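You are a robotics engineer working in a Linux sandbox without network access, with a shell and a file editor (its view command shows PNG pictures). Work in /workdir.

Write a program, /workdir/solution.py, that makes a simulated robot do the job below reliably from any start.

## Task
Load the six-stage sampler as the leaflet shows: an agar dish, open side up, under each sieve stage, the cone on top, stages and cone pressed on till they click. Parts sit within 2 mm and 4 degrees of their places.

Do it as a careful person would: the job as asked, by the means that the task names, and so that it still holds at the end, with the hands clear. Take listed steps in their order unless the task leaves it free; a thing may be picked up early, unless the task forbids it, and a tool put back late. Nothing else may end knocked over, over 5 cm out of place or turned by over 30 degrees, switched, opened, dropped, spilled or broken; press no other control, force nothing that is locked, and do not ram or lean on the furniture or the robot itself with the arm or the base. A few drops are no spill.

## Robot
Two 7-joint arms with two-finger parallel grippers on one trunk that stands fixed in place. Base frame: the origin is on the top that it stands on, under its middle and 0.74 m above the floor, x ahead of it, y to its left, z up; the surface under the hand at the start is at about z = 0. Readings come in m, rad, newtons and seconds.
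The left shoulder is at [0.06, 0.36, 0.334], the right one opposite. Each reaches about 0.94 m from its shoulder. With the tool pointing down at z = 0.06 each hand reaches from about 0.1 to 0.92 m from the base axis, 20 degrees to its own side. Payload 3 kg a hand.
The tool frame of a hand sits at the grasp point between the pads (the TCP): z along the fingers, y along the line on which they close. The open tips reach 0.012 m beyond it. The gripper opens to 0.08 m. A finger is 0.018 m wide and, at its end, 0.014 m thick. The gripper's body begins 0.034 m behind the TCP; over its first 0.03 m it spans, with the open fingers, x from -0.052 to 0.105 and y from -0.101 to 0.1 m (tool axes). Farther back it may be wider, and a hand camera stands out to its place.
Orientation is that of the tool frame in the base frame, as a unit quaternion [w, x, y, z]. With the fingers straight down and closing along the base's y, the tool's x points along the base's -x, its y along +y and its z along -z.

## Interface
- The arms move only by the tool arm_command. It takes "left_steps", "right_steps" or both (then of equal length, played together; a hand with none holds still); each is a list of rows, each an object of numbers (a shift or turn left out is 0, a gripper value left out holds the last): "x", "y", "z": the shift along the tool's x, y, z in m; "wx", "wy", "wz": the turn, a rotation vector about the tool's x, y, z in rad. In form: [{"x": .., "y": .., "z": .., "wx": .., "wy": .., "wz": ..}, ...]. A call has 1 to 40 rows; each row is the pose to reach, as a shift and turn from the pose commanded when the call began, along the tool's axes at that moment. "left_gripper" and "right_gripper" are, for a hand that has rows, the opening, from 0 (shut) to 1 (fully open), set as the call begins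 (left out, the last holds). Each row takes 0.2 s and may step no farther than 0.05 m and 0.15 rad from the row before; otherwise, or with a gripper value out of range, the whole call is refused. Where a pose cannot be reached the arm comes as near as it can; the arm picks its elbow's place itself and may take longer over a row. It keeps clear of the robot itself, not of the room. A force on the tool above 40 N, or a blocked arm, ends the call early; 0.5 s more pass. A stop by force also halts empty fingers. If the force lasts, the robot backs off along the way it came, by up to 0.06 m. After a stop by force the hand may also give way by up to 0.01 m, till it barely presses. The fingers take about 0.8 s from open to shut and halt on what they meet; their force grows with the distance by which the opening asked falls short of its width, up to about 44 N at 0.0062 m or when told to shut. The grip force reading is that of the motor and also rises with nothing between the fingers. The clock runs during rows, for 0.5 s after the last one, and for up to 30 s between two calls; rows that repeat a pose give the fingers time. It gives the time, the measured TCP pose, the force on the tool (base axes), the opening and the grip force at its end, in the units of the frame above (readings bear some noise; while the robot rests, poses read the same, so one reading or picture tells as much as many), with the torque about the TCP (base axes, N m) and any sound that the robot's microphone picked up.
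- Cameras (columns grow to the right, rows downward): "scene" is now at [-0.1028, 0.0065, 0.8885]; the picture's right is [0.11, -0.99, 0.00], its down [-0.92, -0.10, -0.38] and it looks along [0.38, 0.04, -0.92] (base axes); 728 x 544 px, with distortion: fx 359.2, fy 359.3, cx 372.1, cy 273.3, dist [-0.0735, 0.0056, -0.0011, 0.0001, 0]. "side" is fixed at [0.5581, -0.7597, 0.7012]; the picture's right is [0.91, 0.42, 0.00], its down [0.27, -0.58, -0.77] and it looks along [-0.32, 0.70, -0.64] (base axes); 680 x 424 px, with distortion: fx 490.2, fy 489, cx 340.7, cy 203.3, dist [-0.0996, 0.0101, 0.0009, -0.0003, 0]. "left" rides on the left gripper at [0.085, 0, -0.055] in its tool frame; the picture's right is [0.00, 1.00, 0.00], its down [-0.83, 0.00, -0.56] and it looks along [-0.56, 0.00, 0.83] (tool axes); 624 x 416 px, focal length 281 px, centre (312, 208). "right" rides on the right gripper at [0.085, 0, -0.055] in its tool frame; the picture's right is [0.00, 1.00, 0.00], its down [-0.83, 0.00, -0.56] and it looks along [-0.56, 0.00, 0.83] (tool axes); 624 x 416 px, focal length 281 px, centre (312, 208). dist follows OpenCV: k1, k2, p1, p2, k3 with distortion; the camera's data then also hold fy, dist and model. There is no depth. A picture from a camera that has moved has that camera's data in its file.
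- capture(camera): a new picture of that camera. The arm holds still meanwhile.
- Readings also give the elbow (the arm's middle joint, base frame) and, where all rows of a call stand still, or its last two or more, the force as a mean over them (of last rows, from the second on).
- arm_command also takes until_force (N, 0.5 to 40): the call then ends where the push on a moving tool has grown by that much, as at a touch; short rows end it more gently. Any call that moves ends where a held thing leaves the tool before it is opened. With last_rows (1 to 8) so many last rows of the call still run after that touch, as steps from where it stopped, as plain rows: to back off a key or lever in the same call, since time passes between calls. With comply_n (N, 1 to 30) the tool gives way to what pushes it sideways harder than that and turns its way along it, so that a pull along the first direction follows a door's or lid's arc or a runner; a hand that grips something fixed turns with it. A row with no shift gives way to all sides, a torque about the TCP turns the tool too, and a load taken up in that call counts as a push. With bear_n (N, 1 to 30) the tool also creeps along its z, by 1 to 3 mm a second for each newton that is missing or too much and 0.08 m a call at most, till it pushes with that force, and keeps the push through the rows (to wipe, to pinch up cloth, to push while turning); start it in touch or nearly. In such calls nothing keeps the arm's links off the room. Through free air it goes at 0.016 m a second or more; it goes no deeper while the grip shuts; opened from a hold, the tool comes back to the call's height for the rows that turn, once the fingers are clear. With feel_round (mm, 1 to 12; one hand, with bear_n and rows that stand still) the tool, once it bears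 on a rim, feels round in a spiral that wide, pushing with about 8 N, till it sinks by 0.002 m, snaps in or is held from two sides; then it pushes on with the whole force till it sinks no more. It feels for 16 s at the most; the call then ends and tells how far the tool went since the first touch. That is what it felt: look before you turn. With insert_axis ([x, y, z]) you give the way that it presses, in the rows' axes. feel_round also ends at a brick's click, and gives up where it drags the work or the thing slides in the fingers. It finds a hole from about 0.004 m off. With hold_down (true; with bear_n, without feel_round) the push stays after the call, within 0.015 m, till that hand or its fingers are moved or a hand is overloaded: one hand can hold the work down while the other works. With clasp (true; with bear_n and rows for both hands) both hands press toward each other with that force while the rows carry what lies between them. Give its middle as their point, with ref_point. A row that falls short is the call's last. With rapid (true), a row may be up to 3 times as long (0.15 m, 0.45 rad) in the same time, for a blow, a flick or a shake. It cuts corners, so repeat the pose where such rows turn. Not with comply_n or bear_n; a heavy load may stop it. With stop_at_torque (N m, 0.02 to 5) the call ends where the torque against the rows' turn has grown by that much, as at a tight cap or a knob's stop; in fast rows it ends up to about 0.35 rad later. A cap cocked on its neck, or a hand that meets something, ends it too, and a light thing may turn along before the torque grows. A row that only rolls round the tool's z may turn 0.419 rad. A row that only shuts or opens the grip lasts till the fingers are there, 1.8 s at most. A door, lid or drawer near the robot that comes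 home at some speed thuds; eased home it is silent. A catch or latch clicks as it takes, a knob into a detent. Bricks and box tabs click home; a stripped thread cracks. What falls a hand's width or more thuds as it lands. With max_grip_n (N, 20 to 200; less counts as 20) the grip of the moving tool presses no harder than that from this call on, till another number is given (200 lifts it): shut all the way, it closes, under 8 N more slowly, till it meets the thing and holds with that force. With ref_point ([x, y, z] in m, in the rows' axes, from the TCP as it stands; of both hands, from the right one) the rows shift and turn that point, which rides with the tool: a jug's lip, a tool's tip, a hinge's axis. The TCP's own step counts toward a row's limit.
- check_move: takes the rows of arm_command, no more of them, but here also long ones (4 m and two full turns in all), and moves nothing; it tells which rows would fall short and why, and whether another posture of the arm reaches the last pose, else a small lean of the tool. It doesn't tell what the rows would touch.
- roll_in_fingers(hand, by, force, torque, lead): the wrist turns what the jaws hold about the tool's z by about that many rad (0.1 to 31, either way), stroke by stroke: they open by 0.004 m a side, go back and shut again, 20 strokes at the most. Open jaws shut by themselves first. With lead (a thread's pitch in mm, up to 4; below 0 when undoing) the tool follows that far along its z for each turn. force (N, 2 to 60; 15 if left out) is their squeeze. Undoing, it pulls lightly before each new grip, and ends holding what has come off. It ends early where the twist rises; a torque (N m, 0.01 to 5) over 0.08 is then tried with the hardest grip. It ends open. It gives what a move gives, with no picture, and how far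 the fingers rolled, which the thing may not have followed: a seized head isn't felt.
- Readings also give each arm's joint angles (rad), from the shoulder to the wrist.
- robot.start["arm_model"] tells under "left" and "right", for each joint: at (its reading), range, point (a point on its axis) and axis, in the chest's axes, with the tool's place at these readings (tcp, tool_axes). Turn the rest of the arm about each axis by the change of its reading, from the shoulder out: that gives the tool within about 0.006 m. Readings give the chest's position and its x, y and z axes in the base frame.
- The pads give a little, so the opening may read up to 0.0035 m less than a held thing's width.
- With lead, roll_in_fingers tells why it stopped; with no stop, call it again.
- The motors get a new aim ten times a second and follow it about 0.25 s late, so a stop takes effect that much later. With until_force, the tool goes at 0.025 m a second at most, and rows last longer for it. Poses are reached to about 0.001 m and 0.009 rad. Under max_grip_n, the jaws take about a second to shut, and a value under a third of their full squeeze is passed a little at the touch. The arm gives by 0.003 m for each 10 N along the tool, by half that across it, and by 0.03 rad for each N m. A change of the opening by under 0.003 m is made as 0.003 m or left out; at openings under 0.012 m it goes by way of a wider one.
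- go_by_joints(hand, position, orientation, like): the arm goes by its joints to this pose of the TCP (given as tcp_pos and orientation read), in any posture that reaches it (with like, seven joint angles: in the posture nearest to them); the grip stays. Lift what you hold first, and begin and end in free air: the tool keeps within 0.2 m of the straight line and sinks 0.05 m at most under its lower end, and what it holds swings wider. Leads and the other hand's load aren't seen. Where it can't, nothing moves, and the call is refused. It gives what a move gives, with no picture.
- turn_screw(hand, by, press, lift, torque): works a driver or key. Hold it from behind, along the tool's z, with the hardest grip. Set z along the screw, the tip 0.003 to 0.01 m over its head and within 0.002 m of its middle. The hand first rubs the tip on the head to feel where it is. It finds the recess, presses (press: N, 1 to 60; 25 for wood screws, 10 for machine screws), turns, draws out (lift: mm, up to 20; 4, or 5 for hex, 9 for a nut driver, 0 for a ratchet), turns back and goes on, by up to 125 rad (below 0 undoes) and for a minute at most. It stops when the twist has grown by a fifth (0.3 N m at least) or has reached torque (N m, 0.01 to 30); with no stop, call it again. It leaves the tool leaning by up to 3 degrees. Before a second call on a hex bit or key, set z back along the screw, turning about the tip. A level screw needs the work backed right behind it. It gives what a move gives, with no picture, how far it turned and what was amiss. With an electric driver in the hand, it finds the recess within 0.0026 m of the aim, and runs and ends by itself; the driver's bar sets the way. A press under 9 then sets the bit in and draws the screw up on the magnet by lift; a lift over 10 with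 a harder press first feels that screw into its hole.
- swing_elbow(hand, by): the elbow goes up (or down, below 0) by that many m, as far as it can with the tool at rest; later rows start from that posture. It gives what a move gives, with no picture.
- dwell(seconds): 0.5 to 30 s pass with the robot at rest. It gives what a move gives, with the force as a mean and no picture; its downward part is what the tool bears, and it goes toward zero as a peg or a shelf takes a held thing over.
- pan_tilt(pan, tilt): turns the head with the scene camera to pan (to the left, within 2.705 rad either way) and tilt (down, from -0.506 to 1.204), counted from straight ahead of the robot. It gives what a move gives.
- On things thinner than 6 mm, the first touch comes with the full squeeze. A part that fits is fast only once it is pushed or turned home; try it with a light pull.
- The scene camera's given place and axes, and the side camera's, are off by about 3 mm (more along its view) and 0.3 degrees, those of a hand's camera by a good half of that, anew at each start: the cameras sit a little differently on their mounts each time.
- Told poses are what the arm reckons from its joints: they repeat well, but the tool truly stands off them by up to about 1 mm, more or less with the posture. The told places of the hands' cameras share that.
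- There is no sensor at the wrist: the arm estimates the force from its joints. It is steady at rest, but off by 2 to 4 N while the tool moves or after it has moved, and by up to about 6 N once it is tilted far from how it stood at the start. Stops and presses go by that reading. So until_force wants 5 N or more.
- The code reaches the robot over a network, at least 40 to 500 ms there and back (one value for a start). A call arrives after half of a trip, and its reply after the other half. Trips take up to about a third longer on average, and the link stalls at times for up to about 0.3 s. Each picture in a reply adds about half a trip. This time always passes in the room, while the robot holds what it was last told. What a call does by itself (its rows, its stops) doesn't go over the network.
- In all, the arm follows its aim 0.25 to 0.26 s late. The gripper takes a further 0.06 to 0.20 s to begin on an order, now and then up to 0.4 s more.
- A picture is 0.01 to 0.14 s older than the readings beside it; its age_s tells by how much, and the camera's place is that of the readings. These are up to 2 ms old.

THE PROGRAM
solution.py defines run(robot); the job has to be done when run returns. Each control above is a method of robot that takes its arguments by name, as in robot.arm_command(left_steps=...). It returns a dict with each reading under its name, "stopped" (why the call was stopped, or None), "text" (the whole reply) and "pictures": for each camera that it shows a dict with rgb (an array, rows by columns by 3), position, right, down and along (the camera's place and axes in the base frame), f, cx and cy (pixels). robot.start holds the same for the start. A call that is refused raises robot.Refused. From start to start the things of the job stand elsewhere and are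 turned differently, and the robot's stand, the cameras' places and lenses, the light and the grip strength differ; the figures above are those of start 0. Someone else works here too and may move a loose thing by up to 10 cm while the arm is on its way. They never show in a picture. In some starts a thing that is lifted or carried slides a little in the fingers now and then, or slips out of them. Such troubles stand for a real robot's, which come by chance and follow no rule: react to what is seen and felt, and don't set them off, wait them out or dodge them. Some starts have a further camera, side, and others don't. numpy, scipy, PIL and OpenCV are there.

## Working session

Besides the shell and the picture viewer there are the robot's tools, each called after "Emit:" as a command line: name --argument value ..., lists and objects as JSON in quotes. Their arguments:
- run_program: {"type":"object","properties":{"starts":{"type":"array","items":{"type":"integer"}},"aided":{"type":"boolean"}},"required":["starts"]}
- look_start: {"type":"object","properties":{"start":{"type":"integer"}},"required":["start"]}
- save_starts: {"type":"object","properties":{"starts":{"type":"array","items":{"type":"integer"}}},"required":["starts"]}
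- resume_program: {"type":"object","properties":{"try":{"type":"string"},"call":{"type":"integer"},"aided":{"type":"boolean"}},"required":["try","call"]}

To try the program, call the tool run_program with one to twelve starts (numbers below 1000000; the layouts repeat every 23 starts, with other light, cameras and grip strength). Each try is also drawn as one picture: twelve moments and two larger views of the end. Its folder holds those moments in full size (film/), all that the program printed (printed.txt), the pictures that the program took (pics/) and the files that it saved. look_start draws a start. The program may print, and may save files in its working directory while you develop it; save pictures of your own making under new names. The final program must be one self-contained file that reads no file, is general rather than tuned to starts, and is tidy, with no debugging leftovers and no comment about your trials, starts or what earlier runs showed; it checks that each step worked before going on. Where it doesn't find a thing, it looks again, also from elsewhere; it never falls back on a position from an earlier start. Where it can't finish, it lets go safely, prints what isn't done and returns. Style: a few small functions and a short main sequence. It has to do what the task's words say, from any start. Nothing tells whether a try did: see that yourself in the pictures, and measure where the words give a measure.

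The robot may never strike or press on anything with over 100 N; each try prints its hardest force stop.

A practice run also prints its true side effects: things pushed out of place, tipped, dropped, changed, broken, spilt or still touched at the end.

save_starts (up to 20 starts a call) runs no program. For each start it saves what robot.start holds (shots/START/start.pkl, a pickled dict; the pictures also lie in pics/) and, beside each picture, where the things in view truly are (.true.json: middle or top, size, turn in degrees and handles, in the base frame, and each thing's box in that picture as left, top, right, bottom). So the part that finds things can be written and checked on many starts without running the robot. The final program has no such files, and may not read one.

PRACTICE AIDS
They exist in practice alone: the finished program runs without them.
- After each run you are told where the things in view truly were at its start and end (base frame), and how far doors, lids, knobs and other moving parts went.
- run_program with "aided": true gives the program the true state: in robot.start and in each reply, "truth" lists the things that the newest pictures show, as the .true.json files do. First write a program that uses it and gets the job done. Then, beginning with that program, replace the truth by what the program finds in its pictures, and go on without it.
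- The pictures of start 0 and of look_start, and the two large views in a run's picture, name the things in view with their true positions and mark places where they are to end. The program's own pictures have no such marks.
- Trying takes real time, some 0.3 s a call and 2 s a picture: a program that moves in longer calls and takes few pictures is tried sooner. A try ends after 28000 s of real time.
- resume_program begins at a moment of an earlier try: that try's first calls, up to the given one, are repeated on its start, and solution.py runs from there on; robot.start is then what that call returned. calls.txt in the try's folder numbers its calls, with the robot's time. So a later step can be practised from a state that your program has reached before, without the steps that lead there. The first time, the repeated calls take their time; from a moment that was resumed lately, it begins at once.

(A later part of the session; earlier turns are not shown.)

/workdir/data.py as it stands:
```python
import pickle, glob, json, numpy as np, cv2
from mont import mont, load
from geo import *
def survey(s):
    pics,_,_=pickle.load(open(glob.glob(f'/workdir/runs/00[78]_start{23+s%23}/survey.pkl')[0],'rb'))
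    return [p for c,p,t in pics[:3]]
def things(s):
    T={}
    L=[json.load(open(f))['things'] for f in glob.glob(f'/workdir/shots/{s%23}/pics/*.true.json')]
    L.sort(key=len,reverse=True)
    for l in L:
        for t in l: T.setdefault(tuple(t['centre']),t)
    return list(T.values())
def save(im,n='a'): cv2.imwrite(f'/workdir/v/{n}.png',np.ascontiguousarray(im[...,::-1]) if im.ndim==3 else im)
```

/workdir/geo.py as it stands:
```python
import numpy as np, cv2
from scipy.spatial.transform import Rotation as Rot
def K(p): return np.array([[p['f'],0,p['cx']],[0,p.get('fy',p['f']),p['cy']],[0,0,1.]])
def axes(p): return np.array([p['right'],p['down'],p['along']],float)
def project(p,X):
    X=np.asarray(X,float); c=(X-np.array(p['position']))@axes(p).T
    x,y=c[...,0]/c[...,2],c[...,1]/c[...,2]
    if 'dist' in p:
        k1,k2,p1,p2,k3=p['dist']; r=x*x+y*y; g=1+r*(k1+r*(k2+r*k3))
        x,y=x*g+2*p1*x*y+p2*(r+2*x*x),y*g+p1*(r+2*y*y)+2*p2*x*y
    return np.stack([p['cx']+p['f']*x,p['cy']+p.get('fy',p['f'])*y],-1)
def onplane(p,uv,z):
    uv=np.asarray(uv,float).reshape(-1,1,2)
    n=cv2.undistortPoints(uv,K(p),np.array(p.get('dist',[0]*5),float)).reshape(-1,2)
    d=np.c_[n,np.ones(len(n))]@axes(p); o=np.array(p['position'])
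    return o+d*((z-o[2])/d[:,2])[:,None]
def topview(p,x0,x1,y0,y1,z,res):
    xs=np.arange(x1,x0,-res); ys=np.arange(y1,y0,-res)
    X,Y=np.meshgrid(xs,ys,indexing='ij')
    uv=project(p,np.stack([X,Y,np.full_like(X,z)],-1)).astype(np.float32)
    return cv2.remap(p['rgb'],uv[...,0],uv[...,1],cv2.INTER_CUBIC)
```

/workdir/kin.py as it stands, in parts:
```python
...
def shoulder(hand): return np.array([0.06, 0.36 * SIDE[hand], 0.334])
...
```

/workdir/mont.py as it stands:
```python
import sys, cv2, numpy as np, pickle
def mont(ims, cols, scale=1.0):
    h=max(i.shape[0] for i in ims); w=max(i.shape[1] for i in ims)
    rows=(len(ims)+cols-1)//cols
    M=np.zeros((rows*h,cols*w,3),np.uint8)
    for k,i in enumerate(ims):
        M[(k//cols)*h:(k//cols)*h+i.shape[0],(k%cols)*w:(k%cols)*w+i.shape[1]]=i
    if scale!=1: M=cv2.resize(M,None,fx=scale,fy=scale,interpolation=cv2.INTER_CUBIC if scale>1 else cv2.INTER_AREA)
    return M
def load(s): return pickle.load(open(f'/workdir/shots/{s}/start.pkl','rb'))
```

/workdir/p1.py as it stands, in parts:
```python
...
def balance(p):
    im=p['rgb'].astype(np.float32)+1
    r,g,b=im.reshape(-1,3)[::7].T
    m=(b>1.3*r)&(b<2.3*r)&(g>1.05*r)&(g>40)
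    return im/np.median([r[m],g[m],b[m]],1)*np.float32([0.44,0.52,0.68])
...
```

View /workdir/v/a.png

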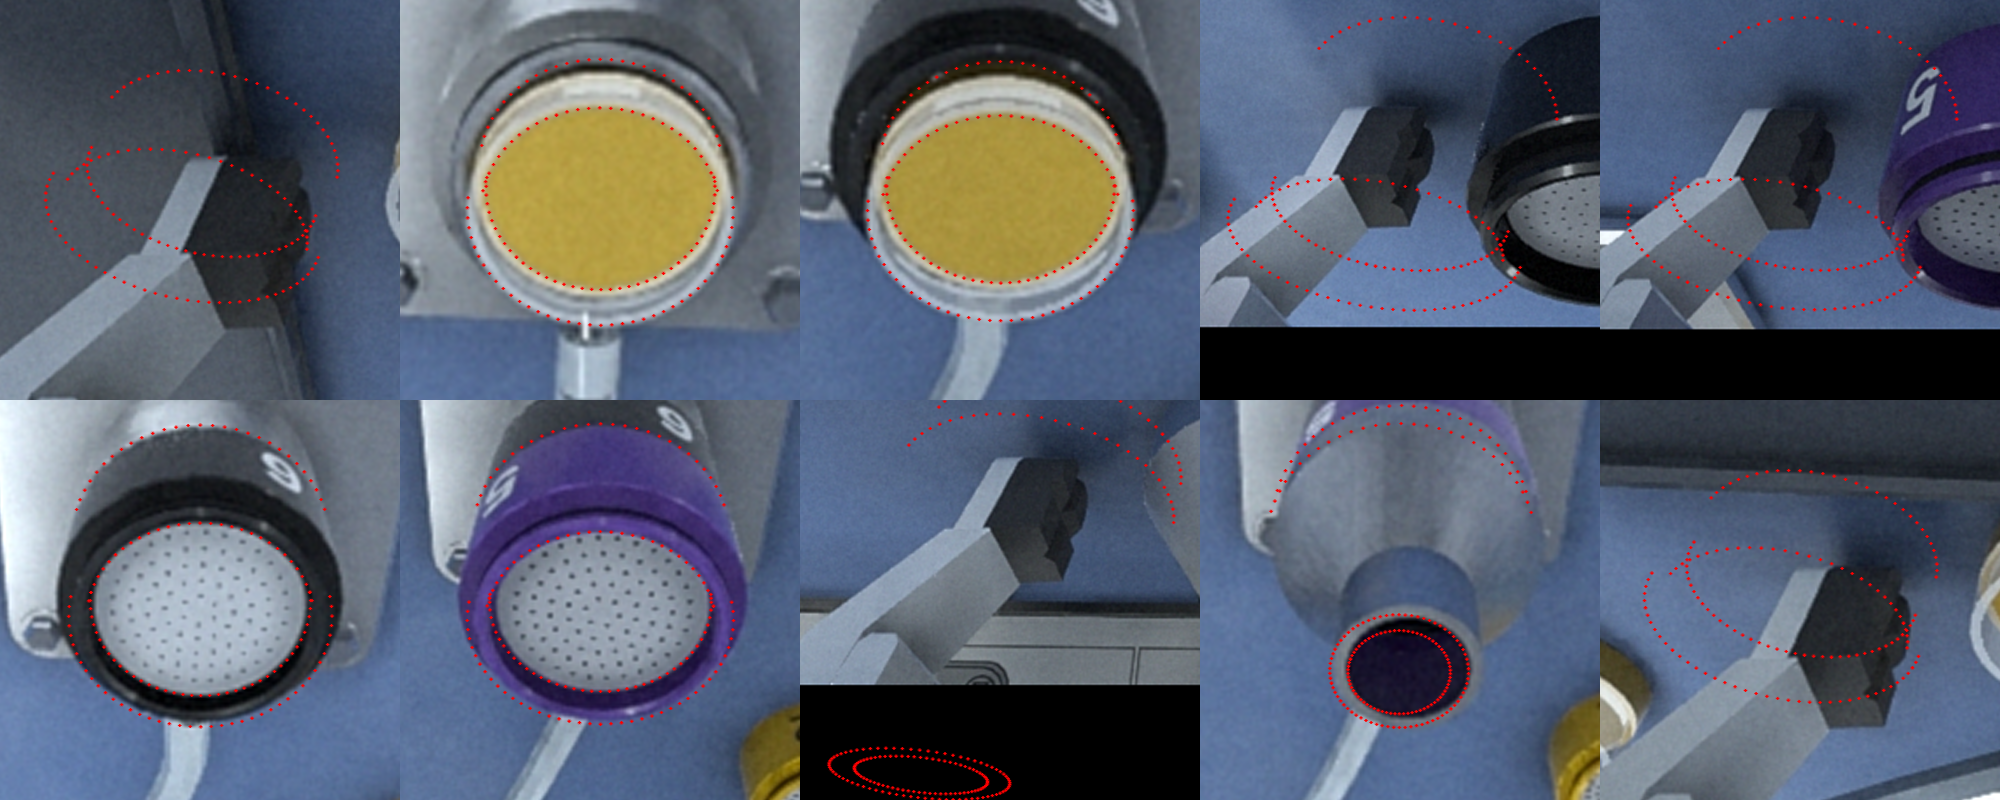

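```bash
cd /workdir && cat > sol.py <<'E'
"""Load the six-stage air sampler: an agar dish and a sieve stage in turn, then the inlet cone.

A pose of a hand is [x, y, z, yaw, lean]. At lean 0 the fingers point straight down; with more, the wrist
tips toward the yaw's direction and the camera rises. The fingers always close along a level line.
A part's place is its foot, the middle of its underside.
"""
from collections import namedtuple

import cv2
import numpy as np
from scipy.spatial import cKDTree
from scipy.spatial.transform import Rotation

UP = np.array([0.0, 0.0, 1.0])
STAGES = ("black", "purple", "blue", "green", "yellow", "red")  # numbers 6 to 1 of the leaflet
ORDER = [name for colour in STAGES for name in ("dish", colour)] + ["cone"]
BASE_SEAT, PITCH, TRAY_FLOOR = 0.034, 0.024, 0.004
HOVER = 0.06

# grip: width between the fingers, tip: their lowest point over the foot, squeeze in N.
# edges: circles as (radius, height, the side on which a camera sees them).
Shape = namedtuple("Shape", "radius height grip tip squeeze edges")
NEAR, FAR, ALL = 1, -1, 0
DISH = Shape(0.02, 0.014, 0.04, 0.0068, 20, [(0.0195, 0, NEAR), (0.0178, 0.007, FAR), (0.018, 0.014, NEAR), (0.02, 0.014, FAR)])
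STAGE = Shape(0.0275, 0.03, 0.055, 0.005, 200, [(0.0275, 0, NEAR), (0.021, 0.024, FAR), (0.021, 0.03, NEAR), (0.024, 0.03, FAR)])
CONE = Shape(0.0275, 0.052, 0.024, 0.034, 200, [(0.0098, 0.052, ALL), (0.0275, 0.01, NEAR), (0.0275, 0, NEAR)])
SHAPES = {"dish": DISH, "cone": CONE, **dict.fromkeys(STAGES, STAGE)}
BASE_HOLE = [(0.0048, 0, ALL)]

# How a part looks from above: rings as (colour, height, inner radius, outer radius).
RINGS = {"dish": [("agar", 0.008, 0, 0.016), ("ground", 0.008, 0.024, 0.028)],
         "cone": [("dark", 0.05, 0, 0.006), ("light", 0.05, 0.013, 0.018), ("grey", 0.016, 0.012, 0.024), ("ground", 0.016, 0.036, 0.044)],
         **{colour: [("pale", 0.026, 0, 0.015), (colour, 0.026, 0.022, 0.027)] for colour in STAGES}}

CELL = 0.002
GRID = np.mgrid[-0.1:0.86:CELL, -0.66:0.8:CELL, 0:1][..., 0].transpose(1, 2, 0)

SIDE = {"left": 1, "right": -1}
SHOULDER = {hand: np.array([0.06, 0.36 * side, 0.334]) for hand, side in SIDE.items()}
LOOKOUTS = {"left": np.array([[0.39, 0.46, 0.44, 0, 0.6], [0.55, 0.34, 0.42, 0, 0.6], [0.25, 0.6, 0.42, 1.2, 0.5]]),
            "right": np.array([[0.4, -0.28, 0.44, 0, 0.6], [0.58, -0.12, 0.42, 0, 0.6], [0.3, -0.06, 0.42, 1.2, 0.6]])}
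LEANS = (0, 0.15, 0.3, 0.45, 0.6, 0.72, 0.82, 0.92)

Part = namedtuple("Part", "name foot")
Hold = namedtuple("Hold", "lean ahead height")  # the hand's lean, and its place as seen from the held part's foot


class Setback(Exception):
    """A step did not work out."""


def unit(v):
    return v / (np.linalg.norm(v, axis=-1, keepdims=True) + 1e-12)


def heading(angle):
    return np.stack([np.cos(angle), np.sin(angle), 0 * angle], -1)


CIRCLE = heading(np.linspace(0, 2 * np.pi, 60, endpoint=False))


# ---------------------------------------------------------------- pictures

def colour_masks(rgb):
    """Sort the pixels by colour, with the blue bench top as the white balance."""
    r, g, b = rgb.reshape(-1, 3).T
    bench = (b > 1.3 * r) & (b < 2.3 * r) & (g > 1.05 * r) & (g > 40)
    gain = np.array([0.44, 0.52, 0.68]) / np.median(rgb.reshape(-1, 3)[bench], 0) if bench.any() else 1 / 255
    h, s, v = cv2.split(cv2.cvtColor(cv2.GaussianBlur(np.float32(rgb * gain), (0, 0), 0.6), cv2.COLOR_RGB2HSV))

    def hue(middle, width, saturation):
        return (abs((h - middle + 180) % 360 - 180) < width) & (s > saturation)

    masks = dict(bench=hue(220, 18, 0.22) & (s < 0.55) & (v > 0.25), grey=s < 0.25, pale=(s < 0.3) & (v > 0.45),
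                 dark=v < 0.36, light=v >= 0.36, black=(v < 0.38) & (s * v < 0.13), purple=hue(268, 25, 0.3),
                 blue=hue(222, 18, 0.5), green=hue(140, 35, 0.3), yellow=hue(48, 22, 0.3), red=hue(356, 18, 0.35))
    masks["agar"] = np.maximum(hue(50, 25, 0.14), 0.8 * (masks["grey"] & (v > 0.85)))  # white where it mirrors a lamp
    masks["ground"] = np.maximum(masks["bench"], 0.85 * (masks["grey"] & (v > 0.22) & (v < 0.65)))
    return {name: np.float32(mask) for name, mask in masks.items()}


class View:
    """A picture and its camera, the latter moved by shift."""

    def __init__(self, picture, shift=0.0):
        self.picture = picture
        self.eye = np.array(picture["position"]) + shift
        self.axes = np.array([picture["right"], picture["down"], picture["along"]])
        rgb = np.float32(picture["rgb"]) + 1
        self.tones = np.sqrt(cv2.GaussianBlur(rgb, (0, 0), 0.8))
        self.masks = colour_masks(rgb)
        self.planes = {}

    def project(self, points):
        lens, local = self.picture, (points - self.eye) @ self.axes.T
        x, y = np.moveaxis(local[..., :2] / np.maximum(local[..., 2:], 0.01), -1, 0)
        if "dist" in lens:
            k1, k2, p1, p2, k3 = lens["dist"]
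            r = np.minimum(x * x + y * y, 3)
            gain = 1 + r * (k1 + r * (k2 + r * k3)) + 2 * p1 * y + 2 * p2 * x
            x, y = x * gain + p2 * r, y * gain + p1 * r
        return np.float32(np.stack([lens["cx"] + lens["f"] * x, lens["cy"] + lens.get("fy", lens["f"]) * y], -1))

    def plan(self, colour, height):
        """Where on the level plane at that height the picture has that colour."""
        if height not in self.planes:
            self.planes[height] = self.project(GRID + height * UP)
        return cv2.remap(self.masks[colour], self.planes[height], None, cv2.INTER_LINEAR)

    def share(self, colour, height, inner, outer):
        """For each place on the bench, how much of a ring round it has that colour."""
        radius = np.hypot(*np.mgrid[-25:26, -25:26]) * CELL
        ring = np.float32((radius >= inner) & (radius <= outer))
        return cv2.filter2D(self.plan(colour, height), -1, ring / ring.sum(), borderType=cv2.BORDER_CONSTANT)

    def spots(self, name):
        """Places that look like that part standing upright, each with its score."""
        score = cv2.GaussianBlur(np.prod([self.share(*ring) for ring in RINGS[name]], 0), (0, 0), 1.0)
        peaks = (score == cv2.dilate(score, np.ones((15, 15)))) & (score > (0.36 if name == "cone" else 0.52))
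        return zip(score[peaks], GRID[peaks])

    def contrast(self, pixels, across):
        sides = [cv2.remap(self.tones, pixels + step, None, cv2.INTER_LINEAR, borderMode=cv2.BORDER_REPLICATE)
                 for step in (across, -across)]
        return np.sqrt(np.linalg.norm(sides[0] - sides[1], axis=-1)).mean(-1)


def outline(view, edges, foot):
    """Points on the edges in sight, from the foot, and the way across each edge in the picture."""
    facing = CIRCLE @ (view.eye - foot)
    points = np.vstack([radius * CIRCLE[side * (facing - radius) >= 0] + height * UP for radius, height, side in edges])
    along = view.project(foot + points + 0.02 * np.cross(UP, points)) - view.project(foot + points)
    return points, np.float32(unit(along[:, ::-1] * [1, -1]))


def fit(view, edges, foot, freedom):
    """Move the edges onto those in the picture; each row of freedom is a largest [shift, turn] to try.

    Gives the foot's place, the turn and the contrast there.
    """
    points, across = outline(view, edges, foot)

    def score(tries):
        moves = tries @ freedom
        turned = points @ Rotation.from_rotvec(-moves[:, 3:]).as_matrix()
        return view.contrast(view.project(foot + moves[:, None, :3] + turned), across)

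    random = np.random.default_rng(0)
    tries = random.uniform(-1, 1, (3000, len(freedom))) * random.random((3000, 1)) ** 0.5
    for spread in 0.05 * 0.75 ** np.arange(12):
        best = tries[np.argsort(-score(tries))[:20]]
        a, b, c = best[random.integers(20, size=(3, 200))]
        tries = np.vstack([best, a + (b - c) * random.choice([0, 0.5], (200, 1)) + random.normal(0, spread, a.shape)])
    move = best[0] @ freedom
    return foot + move[:3], move[3:], score(best[:1])[0]


def centre(view, edges, foot, within):
    """The exact place of an upright thing whose height is known."""
    return fit(view, edges, foot, within * np.eye(6)[:2])[0]


# ---------------------------------------------------------------- the bench

def block(x0, x1, y0, y1, top):
    """Points that fill a box standing on the bench."""
    sides = [np.linspace(a, b, int((b - a) / 0.009) + 2) for a, b in ((x0, x1), (y0, y1))]
    return np.stack(np.meshgrid(*sides, np.arange(top, 0, -0.02)), -1).reshape(-1, 3)


def column(foot, radius, height):
    return np.vstack([foot + radius * CIRCLE[::2] + z * UP for z in np.arange(height, 0, -0.015)])


def sampler_model():
    """Base plate, hose and pump, round the sampler's axis."""
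    hose = np.array([[0.03, 0, 0.027], [0.06, 0, 0.027], [0.1, -0.009, 0.022], [0.14, -0.022, 0.017], [0.175, -0.04, 0.014],
                     [0.2, -0.063, 0.014], [0.24, -0.132, 0.014], [0.275, -0.211, 0.02], [0.293, -0.29, 0.038]])
    line = np.linspace(hose[:-1], hose[1:], 10, endpoint=False).reshape(-1, 3)
    return [block(-0.05, 0.05, -0.05, 0.05, 0.012), block(0.236, 0.356, -0.456, -0.292, 0.086),
            *(block(x - 0.005, x + 0.005, y - 0.005, y + 0.005, top) for x, y, top in line)]


SAMPLER = sampler_model()
TRAY = [block(-0.095, 0.095, -0.135, 0.135, TRAY_FLOOR), *(block(x, x, -0.135, 0.135, 0.009) for x in (-0.095, 0.095)),
        *(block(-0.095, 0.095, y, y, 0.009) for y in (-0.135, 0.135))]
LEAFLET = [block(0, 0.193, -0.21, 0.21, 0.008) @ np.array([[1, 0, 1.38], [0, 1, 0], [0, 0, 1]])]
BODY = np.vstack([block(-0.11, 0.076, -0.028, 0.028, 0.012) + 0.1 * UP, column(0 * UP, 0.047, 0.09),
                  column(0.1 * UP, 0.035, 0.7) @ np.array([[1, 0, 0], [0, 1, 0], [-0.17, 0, 1]]) + [0.015, 0, 0],
                  *(column(shoulder * [1, 1, 0], 0.078, 0.2) for shoulder in SHOULDER.values())])


def cells(points):
    """Points on the bench as OpenCV's pixels of a plan."""
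    return np.int32(np.round((points - GRID[0, 0]) / CELL))[:, [1, 0]]


def footprint(pieces, shape=GRID.shape[:2]):
    plan = np.zeros(shape, np.float32)
    for piece in pieces:
        cv2.fillConvexPoly(plan, cv2.convexHull(cells(piece)), 1)
    return plan


def match(views, model):
    """Lay a model where its outline fits the bare bench best; gives its origin and its pieces there."""
    bare = sum(view.plan("bench", 0.006) / np.float32(view.eye[2] ** 2) for view in views)
    reach, band = int(np.linalg.norm(np.vstack(model), axis=1).max() / CELL) + 5, np.ones((7, 7))
    results = []
    for angle in np.radians(np.arange(-35, 36)):
        pieces = [Rotation.from_rotvec(angle * UP).apply(piece) for piece in model]
        stamp = footprint([piece + GRID[reach, reach] for piece in pieces], (2 * reach + 1,) * 2)
        rim = cv2.dilate(stamp, band) + cv2.erode(stamp, band) - 2 * stamp
        score = cv2.filter2D(bare, -1, rim, borderType=cv2.BORDER_CONSTANT)
        results.append((score.max(), GRID.reshape(-1, 3)[score.argmax()], pieces))
    _, origin, pieces = max(results, key=lambda result: result[0])
    return origin, [origin + piece for piece in pieces]


class Bench:
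    """What stands where, as the views show it when so many parts are loaded."""

    def __init__(self, views, loaded, sampler=None):
        self.sampler = sampler or match(views, SAMPLER)
        self.axis, self.seat_height = self.sampler[0], BASE_SEAT + PITCH * (loaded // 2)
        self.tower = column(self.axis, STAGE.radius, self.seat_height + DISH.height)
        tray, leaflet = match(views, TRAY)[1], match(views, LEAFLET)[1]
        self.fixtures = np.vstack([BODY, *self.sampler[1], *tray, *leaflet])
        self.tray = footprint(tray)
        self.bare = np.max([view.plan("bench", 0.006) for view in views], 0)
        top = cv2.morphologyEx(np.maximum(self.bare, self.tray), cv2.MORPH_CLOSE, np.ones((45, 45)))
        self.top = cv2.erode(top * (1 - footprint([*leaflet, *self.sampler[1][:2]])), np.ones((7, 7))) > 0.5
        self.parts = self.find_parts(views, ORDER[loaded:])

    def plausible(self, view, foot):
        """On the bench, clear of the mast, not seen through in any view, and not in line with the tower."""
        j, i = cells(foot[None])[0]
        sight = foot + np.linspace(0, self.tower[0, 2] / view.eye[2], 20)[:, None] * (view.eye - foot)
        return (self.top[i, j] and self.bare[i - 6:i + 7, j - 6:j + 7].sum() < 110 and np.linalg.norm(foot) > 0.07
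                and foot[0] < self.axis[0] + 0.42 and np.linalg.norm((sight - self.axis)[:, :2], axis=1).min() > 0.03)

    def find_parts(self, views, wanted):
        seen = [(score - 0.2 * np.linalg.norm(foot - view.eye), name, foot, view) for name in sorted(set(wanted))
                for view in views for score, foot in view.spots(name) if self.plausible(view, foot)]
        parts = []
        for _, name, foot, view in sorted(seen, key=lambda sighting: -sighting[0]):
            if name in wanted and all(np.linalg.norm(foot - part.foot) > 0.036 for part in parts):
                j, i = cells(foot[None])[0]
                parts.append(Part(name, centre(view, SHAPES[name].edges, foot + TRAY_FLOOR * self.tray[i, j] * UP, 0.004)))
                wanted.remove(name)
        return parts

    def obstacles(self, without=(), tower=True):
        parts = [column(part.foot, SHAPES[part.name].radius, SHAPES[part.name].height)
                 for part in self.parts if not any(part is other for other in without)]
        return cKDTree(np.vstack([self.fixtures, *parts, *([self.tower] if tower else [])]))


# ---------------------------------------------------------------- planning

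def tool_axes(poses):
    return Rotation.from_euler("ZY", poses[..., 3:] + [0, np.pi]).as_matrix()


def lifted(pose, by):
    return pose + np.multiply.outer(by, [0, 0, 1, 0, 0])


def bearing(hand, point):
    return np.arctan2(point[1] - SHOULDER[hand][1], point[0] - SHOULDER[hand][0])


def holding(foot, yaw, hold):
    """The pose in which a held part stands at foot."""
    return np.r_[foot + hold.ahead * heading(yaw) + hold.height * UP, yaw, hold.lean]


def fresh_hold(shape, lean):
    """As low as the finger tips may go, and high enough for the leaning hand to clear the bench."""
    s, c = np.sin(lean), np.cos(lean)
    return Hold(lean, 0.003 * s, max(shape.tip + 0.012 * c + 0.009 * s, 0.004 + 0.054 * s - 0.034 * c))


def arm_balls(hand, poses):
    """Balls round the arm with its elbow up, and whether that posture reaches each pose."""
    z = tool_axes(poses)[..., 2]
    flange = poses[:, :3] - 0.207 * z
    forearm = (flange - SHOULDER[hand]) * [1, 1, 0]
    for _ in range(6):
        out = unit(np.cross(z, np.cross(forearm, z)))
        span = flange - 0.088 * out - SHOULDER[hand]
        length, across = np.linalg.norm(span, axis=1, keepdims=True), unit(np.cross(UP, span))
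        dip = np.arccos(np.minimum((0.393 ** 2 + length ** 2 - 0.327 ** 2) / (2 * 0.393 * length), 1)) + 0.212
        forearm = unit(span * np.cos(dip) + np.cross(across, span) * np.sin(dip))
    wrist, hinge = SHOULDER[hand] + span, np.cross(out, z)
    reached = ((length[:, 0] > 0.222) & (length[:, 0] < 0.7) & (np.sum(forearm * out, 1) > 0.15)
               & (np.sum(hinge * across, 1) > 0.2))
    bulge = wrist - SIDE[hand] * 0.075 * hinge
    balls = [(flange + k * z, 0.056) for k in (-0.04, 0, 0.04, 0.08)] + [(bulge - k * forearm, 0.062) for k in (0, 0.06, 0.12)]
    return balls + [(wrist - k * forearm, 0.068) for k in (0, 0.2, 0.26, 0.32)], reached


def hand_boxes(opening):
    """Body, bracket, camera and fingers as [lowest corner, highest corner] in the tool's frame."""
    y = opening / 2
    finger = np.array([[[-0.009, y, 0.003], [0.009, y + 0.016, 0.012]], [[-0.01, y, -0.01], [0.01, y + 0.021, 0.003]],
                       [[-0.011, y, -0.034], [0.011, y + 0.028, -0.01]]])
    body = [[[-0.035, -0.105, -0.11], [0.035, 0.105, -0.031]], [[-0.057, -0.028, -0.092], [0, 0.028, -0.032]],
            [[0, -0.022, -0.09], [0.112, 0.022, -0.035]]]
    return np.vstack([body, finger, np.sort(finger * [1, -1, 1], 1)])


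def clearance(hand, poses, opening, obstacles, load=0.0):
    """The least gap to the obstacles of arm, hand and a load of that radius; below 0 if a pose is out of reach."""
    balls, reached = arm_balls(hand, poses)
    if not reached.all():
        return -1.0
    gap = min(0.02, *(obstacles.query(middle)[0].min() - radius for middle, radius in balls + [(poses[:, :3], load)]))
    low, high = hand_boxes(opening).transpose(1, 0, 2)
    for pose, tool in zip(poses, tool_axes(poses)):
        near = obstacles.data[obstacles.query_ball_point(pose[:3] - 0.06 * tool[:, 2], 0.135)]
        local = ((near - pose[:3]) @ tool)[:, None]
        gap = np.linalg.norm(local - np.clip(local, low, high), axis=-1).min(initial=gap)
        if gap <= 0:
            break
    return gap


def stations(hand, foot, hold, opening, obstacles):
    """The poses in which the hand can come straight down to a part at foot, cheapest first, as (cost, pose)."""
    found = []
    for twist in SIDE[hand] * np.arange(-2.85, 1.9, 0.15):
        pose = holding(foot, bearing(hand, foot) + twist, hold)
        gap = clearance(hand, lifted(pose, np.linspace(0, HOVER, 3)), opening, obstacles)
        if gap > 0.001:
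            found.append((0.2 * abs(twist) + 0.012 / min(gap, 0.012) - 1, pose))
    return sorted(found, key=lambda station: station[0])


def sweep(hand, *poses):
    """Steps from pose to pose, swinging round the shoulder."""
    polar = np.array([[bearing(hand, p), np.linalg.norm((p[:3] - SHOULDER[hand])[:2]), *p[2:]] for p in poses])
    steps = []
    for a, b in zip(polar, polar[1:]):
        way, turn = np.linalg.norm((b - a)[:3] * [max(a[1], b[1]), 1, 1]), np.linalg.norm((b - a)[3:])
        steps.extend(np.linspace(a, b, int(np.ceil(max(way / 0.035, turn / 0.12))) + 1)[1:])
    steps = np.array(steps or polar[-1:])
    return np.c_[SHOULDER[hand][:2] + steps[:, 1:2] * heading(steps[:, 0])[:, :2], steps[:, 2:]]


def route(hand, start, goal, opening, obstacles, load=0.0):
    """Steps from start to goal, no higher than it takes to pass well clear; None if there is no way."""
    def over(pose, level):
        outward = max(0, 0.22 - np.linalg.norm((pose[:3] - SHOULDER[hand])[:2])) * heading(bearing(hand, pose))
        return pose if pose[2] >= level else np.r_[pose[:2] + outward[:2], level, pose[3:]]

    ways = [sweep(hand, start, over(start, level), over(goal, level), goal) for level in (0, 0.12, 0.18, 0.25, 0.32, 0.42)]
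    gaps = [clearance(hand, way, opening, obstacles, load) for way in ways]
    return next((way for way, gap in zip(ways, gaps) if gap > max(0.0005, 0.9 * max(gaps))), None)


# ---------------------------------------------------------------- the arms

class Arm:
    """One arm with its gripper and camera."""

    def __init__(self, robot, hand):
        self.robot, self.hand, self.reply = robot, hand, robot.start
        self.mount = np.zeros(3)  # how far the camera sits from its told place, in the tool's frame
        self.axis = None  # where this arm finds the sampler's axis

    def reads(self, name):
        return np.array(self.reply[f"{self.hand}_{name}"])

    @property
    def tool(self):
        return Rotation.from_quat(np.roll(self.reads("orientation"), -1)).as_matrix()

    @property
    def pose(self):
        place, tool = self.reads("tcp_pos"), self.tool
        twist = np.arctan2(-tool[0, 1], tool[1, 1]) - bearing(self.hand, place)
        return np.r_[place, bearing(self.hand, place) + (twist + np.pi) % (2 * np.pi) - np.pi, np.arctan2(tool[2, 0], -tool[2, 2])]

    def rows(self, poses):
        shifts = (poses[:, :3] - self.reads("tcp_pos")) @ self.tool
        return np.c_[shifts, Rotation.from_matrix(self.tool.T @ tool_axes(poses)).as_rotvec()]

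    def steps(self, rows):
        return {f"{self.hand}_steps": [dict(zip(("x", "y", "z", "wx", "wy", "wz"), map(float, row))) for row in rows]}

    def command(self, rows, **options):
        self.reply = self.robot.arm_command(**self.steps(rows), **options)

    def can_follow(self, poses):
        some = poses[np.unique(np.linspace(0, len(poses) - 1, 38).round().astype(int).tolist() + [poses[:, 2].argmin()])]
        return "fall short" not in self.robot.check_move(**self.steps(self.rows(some)))["text"]

    def follow(self, poses, **options):
        for first in range(0, len(poses), 24):
            self.command(self.rows(poses[first:first + 24]), **options)
            if self.reply["stopped"]:
                raise Setback(f"the {self.hand} arm was stopped: {self.reply['stopped']}")
        if np.linalg.norm((self.pose - poses[-1])[:3]) > 0.012:
            raise Setback(f"the {self.hand} arm fell short")

    def move(self, pose, **options):
        self.follow(sweep(self.hand, self.pose, pose), **options)

    def settle(self, pose):
        """Move there, and work off what the arm misses it by."""
        for _ in range(4):
            if np.linalg.norm((self.pose - pose) * [1, 1, 0.4, 0, 0.03]) > 0.0004:
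                self.move(pose)

    def travel(self, goal, obstacles, load=0.0):
        way = route(self.hand, self.pose, goal, self.reads("opening"), obstacles, load)
        if way is None:
            raise Setback(f"the {self.hand} arm has no clear way")
        self.follow(way)

    def grip(self, opening, **options):
        self.command(np.zeros((1, 3)), **{f"{self.hand}_gripper": min(1.0, opening / 0.08)}, **options)

    def look(self):
        return View(self.robot.capture(camera=self.hand)["pictures"][self.hand], self.tool @ self.mount)


# ---------------------------------------------------------------- the job

def look_round(robot, arms, lookouts=1):
    """Views from the head and from so many high places of each hand; the hands end at the first of these."""
    views = []
    for k in reversed(range(lookouts)):
        for arm in arms:
            if np.linalg.norm(arm.pose - LOOKOUTS[arm.hand][k]) > 0.05:
                arm.move(LOOKOUTS[arm.hand][k], **{f"{arm.hand}_gripper": 1.0})
        views += [arm.look() for arm in arms]
    return views + [View(robot.capture(camera="scene")["pictures"]["scene"])]


def calibrate(arm, bench):
    """Sight the base's hole from several sides: the lines of sight meet only if the camera's place is right."""
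    hole, obstacles, poses = bench.axis + BASE_SEAT * UP, bench.obstacles(), []
    for lean, height in ((0, 0.05), (0.3, 0.1), (0.6, 0.05)):
        around = sorted((pose for _, pose in stations(arm.hand, hole, Hold(lean, 0, height), 0.08, obstacles)
                         if abs(pose[3] - bearing(arm.hand, hole)) < 1.7), key=lambda pose: pose[3], reverse=lean == 0.3)
        poses += around[:1] + around[-1:]
    left, right = [0.05 * np.eye(5)[:3]], [np.zeros(3)]
    for pose in poses:
        arm.travel(pose, obstacles)
        view = arm.look()
        hole = centre(view, BASE_HOLE, hole, 0.012)
        across = np.eye(3) - np.outer(unit(hole - view.eye), unit(hole - view.eye))
        left.append(across @ np.c_[-arm.tool, np.eye(3)[:, :2]])
        right.append(across @ (view.eye - BASE_SEAT * UP))
    left, right = np.vstack(left), np.hstack(right)
    solution = np.linalg.lstsq(left, right, rcond=None)[0]
    if len(poses) < 2 or abs(left @ solution - right).max() > 0.0015:
        raise Setback("the views of the sampler's base disagree")
    arm.mount, arm.axis = solution[:3], np.r_[solution[3:], 0]
    arm.travel(LOOKOUTS[arm.hand][0], obstacles)


def plan_grasp(arms, bench, part, seat, without=()):
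    """An arm and a pose in which it can take the part and bring it to the seat, or None."""
    shape, options = SHAPES[part.name], []
    opening = shape.grip + 0.01
    obstacles, at_seat = bench.obstacles([part, *without]), bench.obstacles([part, *without], tower=seat[2] < BASE_SEAT)
    for lean in LEANS:
        for arm in arms:
            hold = fresh_hold(shape, lean)
            takes = stations(arm.hand, part.foot, hold, opening, obstacles)
            for put_cost, put in stations(arm.hand, seat, hold, opening, at_seat)[:1] if takes else []:
                stretch = 3 * max(0, np.linalg.norm((part.foot - SHOULDER[arm.hand])[:2]) - 0.5)
                options += [(cost + put_cost + lean + stretch, arm, take, put) for cost, take in takes[:6]]
    for _, arm, take, put in sorted(options, key=lambda option: option[0]):
        there = route(arm.hand, arm.pose, lifted(take, HOVER), opening, obstacles)
        onward = route(arm.hand, lifted(take, HOVER), lifted(put, HOVER), opening, obstacles, shape.height + 0.01)
        if there is not None and onward is not None and arm.can_follow(np.vstack([there, take, onward, put])):
            return arm, take
    return None


def pick(arm, bench, part, pose):
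    """Look at the part from close by, take it and lift it; gives how it is held."""
    shape = SHAPES[part.name]
    arm.grip(shape.grip + 0.01)
    arm.travel(lifted(pose, HOVER), bench.obstacles([part]))
    view = arm.look()
    if not any(np.linalg.norm((foot - part.foot)[:2]) < 0.014 for _, foot in view.spots(part.name)):
        raise Setback("it is not where it was seen")
    hold = fresh_hold(shape, pose[4])
    pose = holding(centre(view, shape.edges, part.foot, 0.014), pose[3], hold)
    arm.move(lifted(pose, 0.002), until_force=8)
    arm.settle(pose)
    arm.grip(0, max_grip_n=shape.squeeze)
    if abs(arm.reads("opening") - shape.grip) > 0.005:
        raise Setback("the fingers did not close on it")
    arm.move(lifted(pose, HOVER))
    return hold


def seen_hold(arm, shape, hold):
    """How the part sits in the fingers now."""
    if abs(arm.reads("opening") - shape.grip) > 0.005:
        raise Setback("it left the fingers")
    pose = arm.pose
    ahead, side = heading(pose[3]), heading(pose[3] + np.pi / 2)
    foot = pose[:3] - hold.ahead * ahead - hold.height * UP
    freedom = np.array([[*0.006 * ahead, 0, 0, 0], [*0.006 * UP, 0, 0, 0], [0, 0, 0, *0.1 * side]])
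    foot, turn, _ = fit(arm.look(), shape.edges, foot, freedom)
    hand = Rotation.from_rotvec(-turn).apply(pose[:3] - foot)
    return Hold(pose[4] - turn @ side, hand @ ahead, hand[2])


def press(arm):
    """Push straight down, harder and harder, till the part clicks."""
    give = arm.tool.T @ -UP * [0.00015, 0.00015, 0.0003]  # m for each newton
    idle = arm.reads("wrist_force")[2]
    for _ in range(14):
        arm.command(np.outer([2.5, 5], give))
        if "snap" in str(arm.reply.get("heard")):
            return
        if arm.reply["stopped"] or arm.reads("wrist_force")[2] - idle > 31:
            break
    raise Setback("it did not click")


def place(arm, bench, part, hold, seat):
    shape = SHAPES[part.name]
    options = stations(arm.hand, seat, hold, shape.grip + 0.01, bench.obstacles([part], tower=False))
    if not options:
        raise Setback("there is no room to put it down")
    pose = options[0][1]
    arm.travel(lifted(pose, HOVER), bench.obstacles([part]), shape.height + 0.01)
    seen_hold(arm, shape, hold)
    arm.settle(lifted(pose, 0.018))
    arm.move(lifted(pose, 0.0 if shape is DISH else 0.004), until_force=8)
    if shape is not DISH:
        press(arm)
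    arm.grip(shape.grip + 0.012)
    arm.move(lifted(pose, HOVER))
    fit(arm.look(), shape.edges, seat, 0.004 * np.eye(6)[:3])


def run(robot):
    arms = [Arm(robot, hand) for hand in SIDE]
    robot.pan_tilt(pan=0.15, tilt=1.15)
    for arm in arms:
        arm.move(np.r_[arm.pose[0] - 0.03, arm.pose[1], 0.45, arm.pose[3:]])
    bench = Bench(look_round(robot, arms), 0)
    for arm in arms:
        calibrate(arm, bench)
    for loaded, name in enumerate(ORDER):
        for attempt in range(3):
            bench = Bench(look_round(robot, arms), loaded, bench.sampler)
            parts = sorted((p for p in bench.parts if p.name == name), key=lambda p: np.linalg.norm(p.foot - bench.axis))
            plan = parts and plan_grasp(arms, bench, parts[0], bench.axis + bench.seat_height * UP)
            if not plan:
                print("no plan", name, parts)
                return
            arm, pose = plan
            try:
                place(arm, bench, parts[0], pick(arm, bench, parts[0], pose), arm.axis + bench.seat_height * UP)
                arm.travel(LOOKOUTS[arm.hand][0], bench.obstacles(parts[:1]))
                break
            except Setback as why:
                print("SETBACK", why)
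                arm.look()
                arm.grip(SHAPES[name].grip + 0.012)
                arm.move(lifted(arm.pose, 0.05))
                arm.look()
                arm.travel(LOOKOUTS[arm.hand][0], bench.obstacles(parts[:1]))
        else:
            return
E
cat > off.py <<'E'
from data import survey, things, load, topview, mont, save, pickle
from sol import *
import sol, time
np.set_printoptions(precision=2,suppress=True,linewidth=200)
def truth(s):
    return [({'dish':'dish','cone':'cone','tage':'stage'}[t['name'][-4:]],np.array([*t['centre'][:2],t['foot_top_z'][0]])) for t in things(s) if t['name'][-4:] in ('dish','cone','tage')]
if __name__=='__main__':
  B=pickle.load(open('bases.pkl','rb')); out={}
  for s in range(23):
    t0=time.time(); V=[View(p) for p in survey(s)]; b=Bench(V,0); T=truth(s); out[s]=b
    e=sorted((round(1000*min(np.linalg.norm(p.foot-c) for k,c in T if k==('stage' if p.name in STAGES else p.name))),p.name) for p in b.parts)
    tr=[np.array(t['centre'][:2]) for t in things(s) if t['name']=='dish tray']; lf=[np.array(t['centre'][:2]) for t in things(s) if t['name']=='leaflet']
    print(s,len(b.parts),e[6][0],e[-2:],'axis',((b.axis[:2]-B[s][:2])*1000).round(),'tray',[((GRID[b.tray>0].mean(0)[:2]-c)*1000).round() for c in tr],'leaf',((b.fixtures[-len(LEAFLET[0]):].mean(0)[:2]-lf[0])*1000).round(),round(time.time()-t0,1))
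  pickle.dump(out,open('/tmp/benches.pkl','wb'))
E
python off.py
```

```text
0 13 3 [(4, 'yellow'), (7, 'green')] axis [-2. -4.] tray [array([4., 2.])] leaf [-2. -3.] 5.0
1 13 2 [(5, 'green'), (146, 'blue')] axis [ 0. -4.] tray [array([4., 4.])] leaf [-1. -3.] 4.6
2 11 3 [(5, 'green'), (7, 'purple')] axis [-4.  0.] tray [] leaf [-236. -517.] 4.5
3 11 6 [(7, 'dish'), (7, 'purple')] axis [-1. -4.] tray [] leaf [-318. -404.] 4.6
4 13 3 [(4, 'dish'), (6, 'red')] axis [-0. -2.] tray [array([-0.,  2.])] leaf [-2.  1.] 4.6
5 12 5 [(8, 'dish'), (9, 'dish')] axis [-1. -3.] tray [array([ 2., -3.])] leaf [-326. -482.] 4.6
6 13 2 [(3, 'purple'), (3, 'yellow')] axis [-2. -3.] tray [] leaf [-2. -1.] 4.7
7 13 2 [(3, 'yellow'), (6, 'cone')] axis [-1. -2.] tray [array([-0.,  3.])] leaf [1. 0.] 4.6
8 13 2 [(5, 'dish'), (5, 'purple')] axis [-4. -2.] tray [array([ 3., -5.])] leaf [-1. -2.] 4.6
9 13 2 [(3, 'red'), (3, 'yellow')] axis [-3. -1.] tray [] leaf [-1. -1.] 4.5
10 13 2 [(3, 'dish'), (5, 'dish')] axis [ 1. -1.] tray [] leaf [-1.  1.] 4.5
11 13 4 [(5, 'blue'), (5, 'green')] axis [-2. -2.] tray [array([-1., -2.])] leaf [-3. -1.] 5.3
12 13 2 [(3, 'red'), (4, 'black')] axis [-1. -3.] tray [array([-1., -0.])] leaf [-2.  1.] 5.3
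13 11 5 [(7, 'dish'), (10, 'cone')] axis [-2. -5.] tray [array([-2., -1.])] leaf [-326. -526.] 4.8
14 11 5 [(7, 'dish'), (8, 'dish')] axis [ 0. -3.] tray [] leaf [-282. -531.] 4.5
15 13 3 [(8, 'dish'), (243, 'cone')] axis [-0. -3.] tray [] leaf [-2.  1.] 4.5
16 13 2 [(3, 'green'), (4, 'dish')] axis [-2. -3.] tray [array([-1.,  1.])] leaf [-323. -525.] 4.4
17 11 3 [(4, 'green'), (11, 'dish')] axis [-8. -8.] tray [array([-1., -3.])] leaf [-231. -518.] 4.3
18 13 2 [(3, 'yellow'), (9, 'dish')] axis [-3. -4.] tray [array([4., 1.])] leaf [ 2. -1.] 4.3
19 10 3 [(4, 'black'), (4, 'cone')] axis [-5.  2.] tray [] leaf [-2. -2.] 4.3
20 11 3 [(4, 'dish'), (6, 'red')] axis [-1. -1.] tray [array([-3.,  0.])] leaf [-334. -434.] 4.5
21 10 4 [(5, 'red'), (7, 'purple')] axis [-1. -4.] tray [array([0., 3.])] leaf [-231. -523.] 4.5
22 13 3 [(4, 'yellow'), (5, 'dish')] axis [-3. -4.] tray [array([-2., -4.])] leaf [-0. -4.] 4.6
```

```bash
cd /workdir && cat > ed.py <<'E'
def sub(*pairs, f='/workdir/sol.py'):
    s=open(f).read()
    for a,b in zip(pairs[::2],pairs[1::2]):
        assert s.count(a)==1,(s.count(a),a)
        s=s.replace(a,b)
    open(f,'w').write(s)
def between(a,b,new,f='/workdir/sol.py'):
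    s=open(f).read(); assert s.count(a)==1,(s.count(a),a); i=s.index(a); j=s.index(b,i+len(a)) if b else len(s)
    open(f,'w').write(s[:i]+new+s[j:])
E
python - <<'E'
from ed import *
sub('rim = cv2.dilate(stamp, band) + cv2.erode(stamp, band) - 2 * stamp','rim = cv2.dilate(stamp, band) + 0.8 * cv2.erode(stamp, band) - 2 * stamp',
    'block(0.236, 0.356, -0.456, -0.292, 0.086)','block(0.24, 0.356, -0.46, -0.296, 0.086)')
E
python off.py | cut -c1-130; cat > t.py <<'E'
from off import *
B=pickle.load(open('/tmp/benches.pkl','rb')); ims=[]
for s in (15,17,19,13):
    b=B[s]; V=[View(p) for p in survey(s)]
    im=np.uint8(np.dstack([v.plan('bench',0.006) for v in V])*120+60*b.top[...,None])
    for u in cells(b.fixtures): cv2.circle(im,tuple(u.tolist()),0,(255,255,255))
    for p in b.parts: cv2.circle(im,tuple(cells(p.foot[None])[0].tolist()),12,(255,0,0)); cv2.putText(im,p.name,tuple(cells(p.foot[None])[0].tolist()),0,0.4,(255,255,0))
    ims.append(im)
save(mont(ims,2,1.2))
E
python t.py
```

```text
0 13 3 [(4, 'yellow'), (7, 'green')] axis [-4. -2.] tray [array([2., 2.])] leaf [-2. -3.] 4.9
1 13 2 [(5, 'green'), (146, 'blue')] axis [ 0. -2.] tray [array([4., 4.])] leaf [-1. -3.] 4.6
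2 13 3 [(5, 'green'), (7, 'purple')] axis [-4.  0.] tray [] leaf [-0. -1.] 4.4
3 13 5 [(7, 'dish'), (7, 'purple')] axis [-5. -4.] tray [] leaf [ 0. -1.] 4.4
4 13 3 [(4, 'dish'), (6, 'red')] axis [-2.  0.] tray [array([-0.,  2.])] leaf [-2.  1.] 4.5
5 13 4 [(8, 'dish'), (9, 'dish')] axis [-1. -1.] tray [array([ 2., -3.])] leaf [-1. -0.] 4.6
6 13 2 [(3, 'purple'), (3, 'yellow')] axis [-4. -3.] tray [] leaf [-2. -1.] 4.5
7 13 2 [(3, 'yellow'), (6, 'cone')] axis [-1. -2.] tray [array([-0.,  3.])] leaf [1. 0.] 4.5
8 13 2 [(5, 'dish'), (5, 'purple')] axis [-2.  0.] tray [array([ 3., -5.])] leaf [-1. -2.] 4.4
9 13 2 [(3, 'red'), (3, 'yellow')] axis [-3. -1.] tray [] leaf [-1. -1.] 4.5
10 13 2 [(3, 'dish'), (5, 'dish')] axis [ 1. -1.] tray [] leaf [-1.  1.] 4.4
11 13 4 [(5, 'blue'), (5, 'green')] axis [-4. -2.] tray [array([-1., -2.])] leaf [-3. -1.] 4.2
12 13 2 [(3, 'red'), (4, 'black')] axis [-1. -1.] tray [array([-1., -0.])] leaf [-2.  1.] 4.4
13 13 4 [(7, 'dish'), (10, 'cone')] axis [-0. -5.] tray [array([-2., -1.])] leaf [-5.  8.] 4.8
14 13 5 [(7, 'dish'), (8, 'dish')] axis [ 0. -3.] tray [] leaf [ -4. -12.] 4.8
15 13 3 [(8, 'dish'), (243, 'cone')] axis [-2. -1.] tray [] leaf [-2.  1.] 5.0
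16 13 2 [(3, 'green'), (4, 'dish')] axis [-0. -1.] tray [array([-1.,  1.])] leaf [-3. -2.] 4.4
17 13 3 [(4, 'green'), (11, 'dish')] axis [-10.  -4.] tray [array([-1., -0.])] leaf [-0. -1.] 4.3
18 13 2 [(3, 'yellow'), (9, 'dish')] axis [-3. -4.] tray [array([4., 1.])] leaf [ 2. -1.] 4.4
19 10 3 [(4, 'black'), (4, 'cone')] axis [-5.  0.] tray [] leaf [-2. -2.] 4.7
20 13 3 [(5, 'dish'), (6, 'red')] axis [-1. -1.] tray [array([-3.,  0.])] leaf [-2. -3.] 4.7
21 13 4 [(5, 'red'), (7, 'purple')] axis [-3. -6.] tray [array([0., 3.])] leaf [-4.  6.] 4.8
22 13 3 [(4, 'yellow'), (5, 'dish')] axis [-3. -4.] tray [array([-2., -4.])] leaf [-0. -4.] 4.4
```

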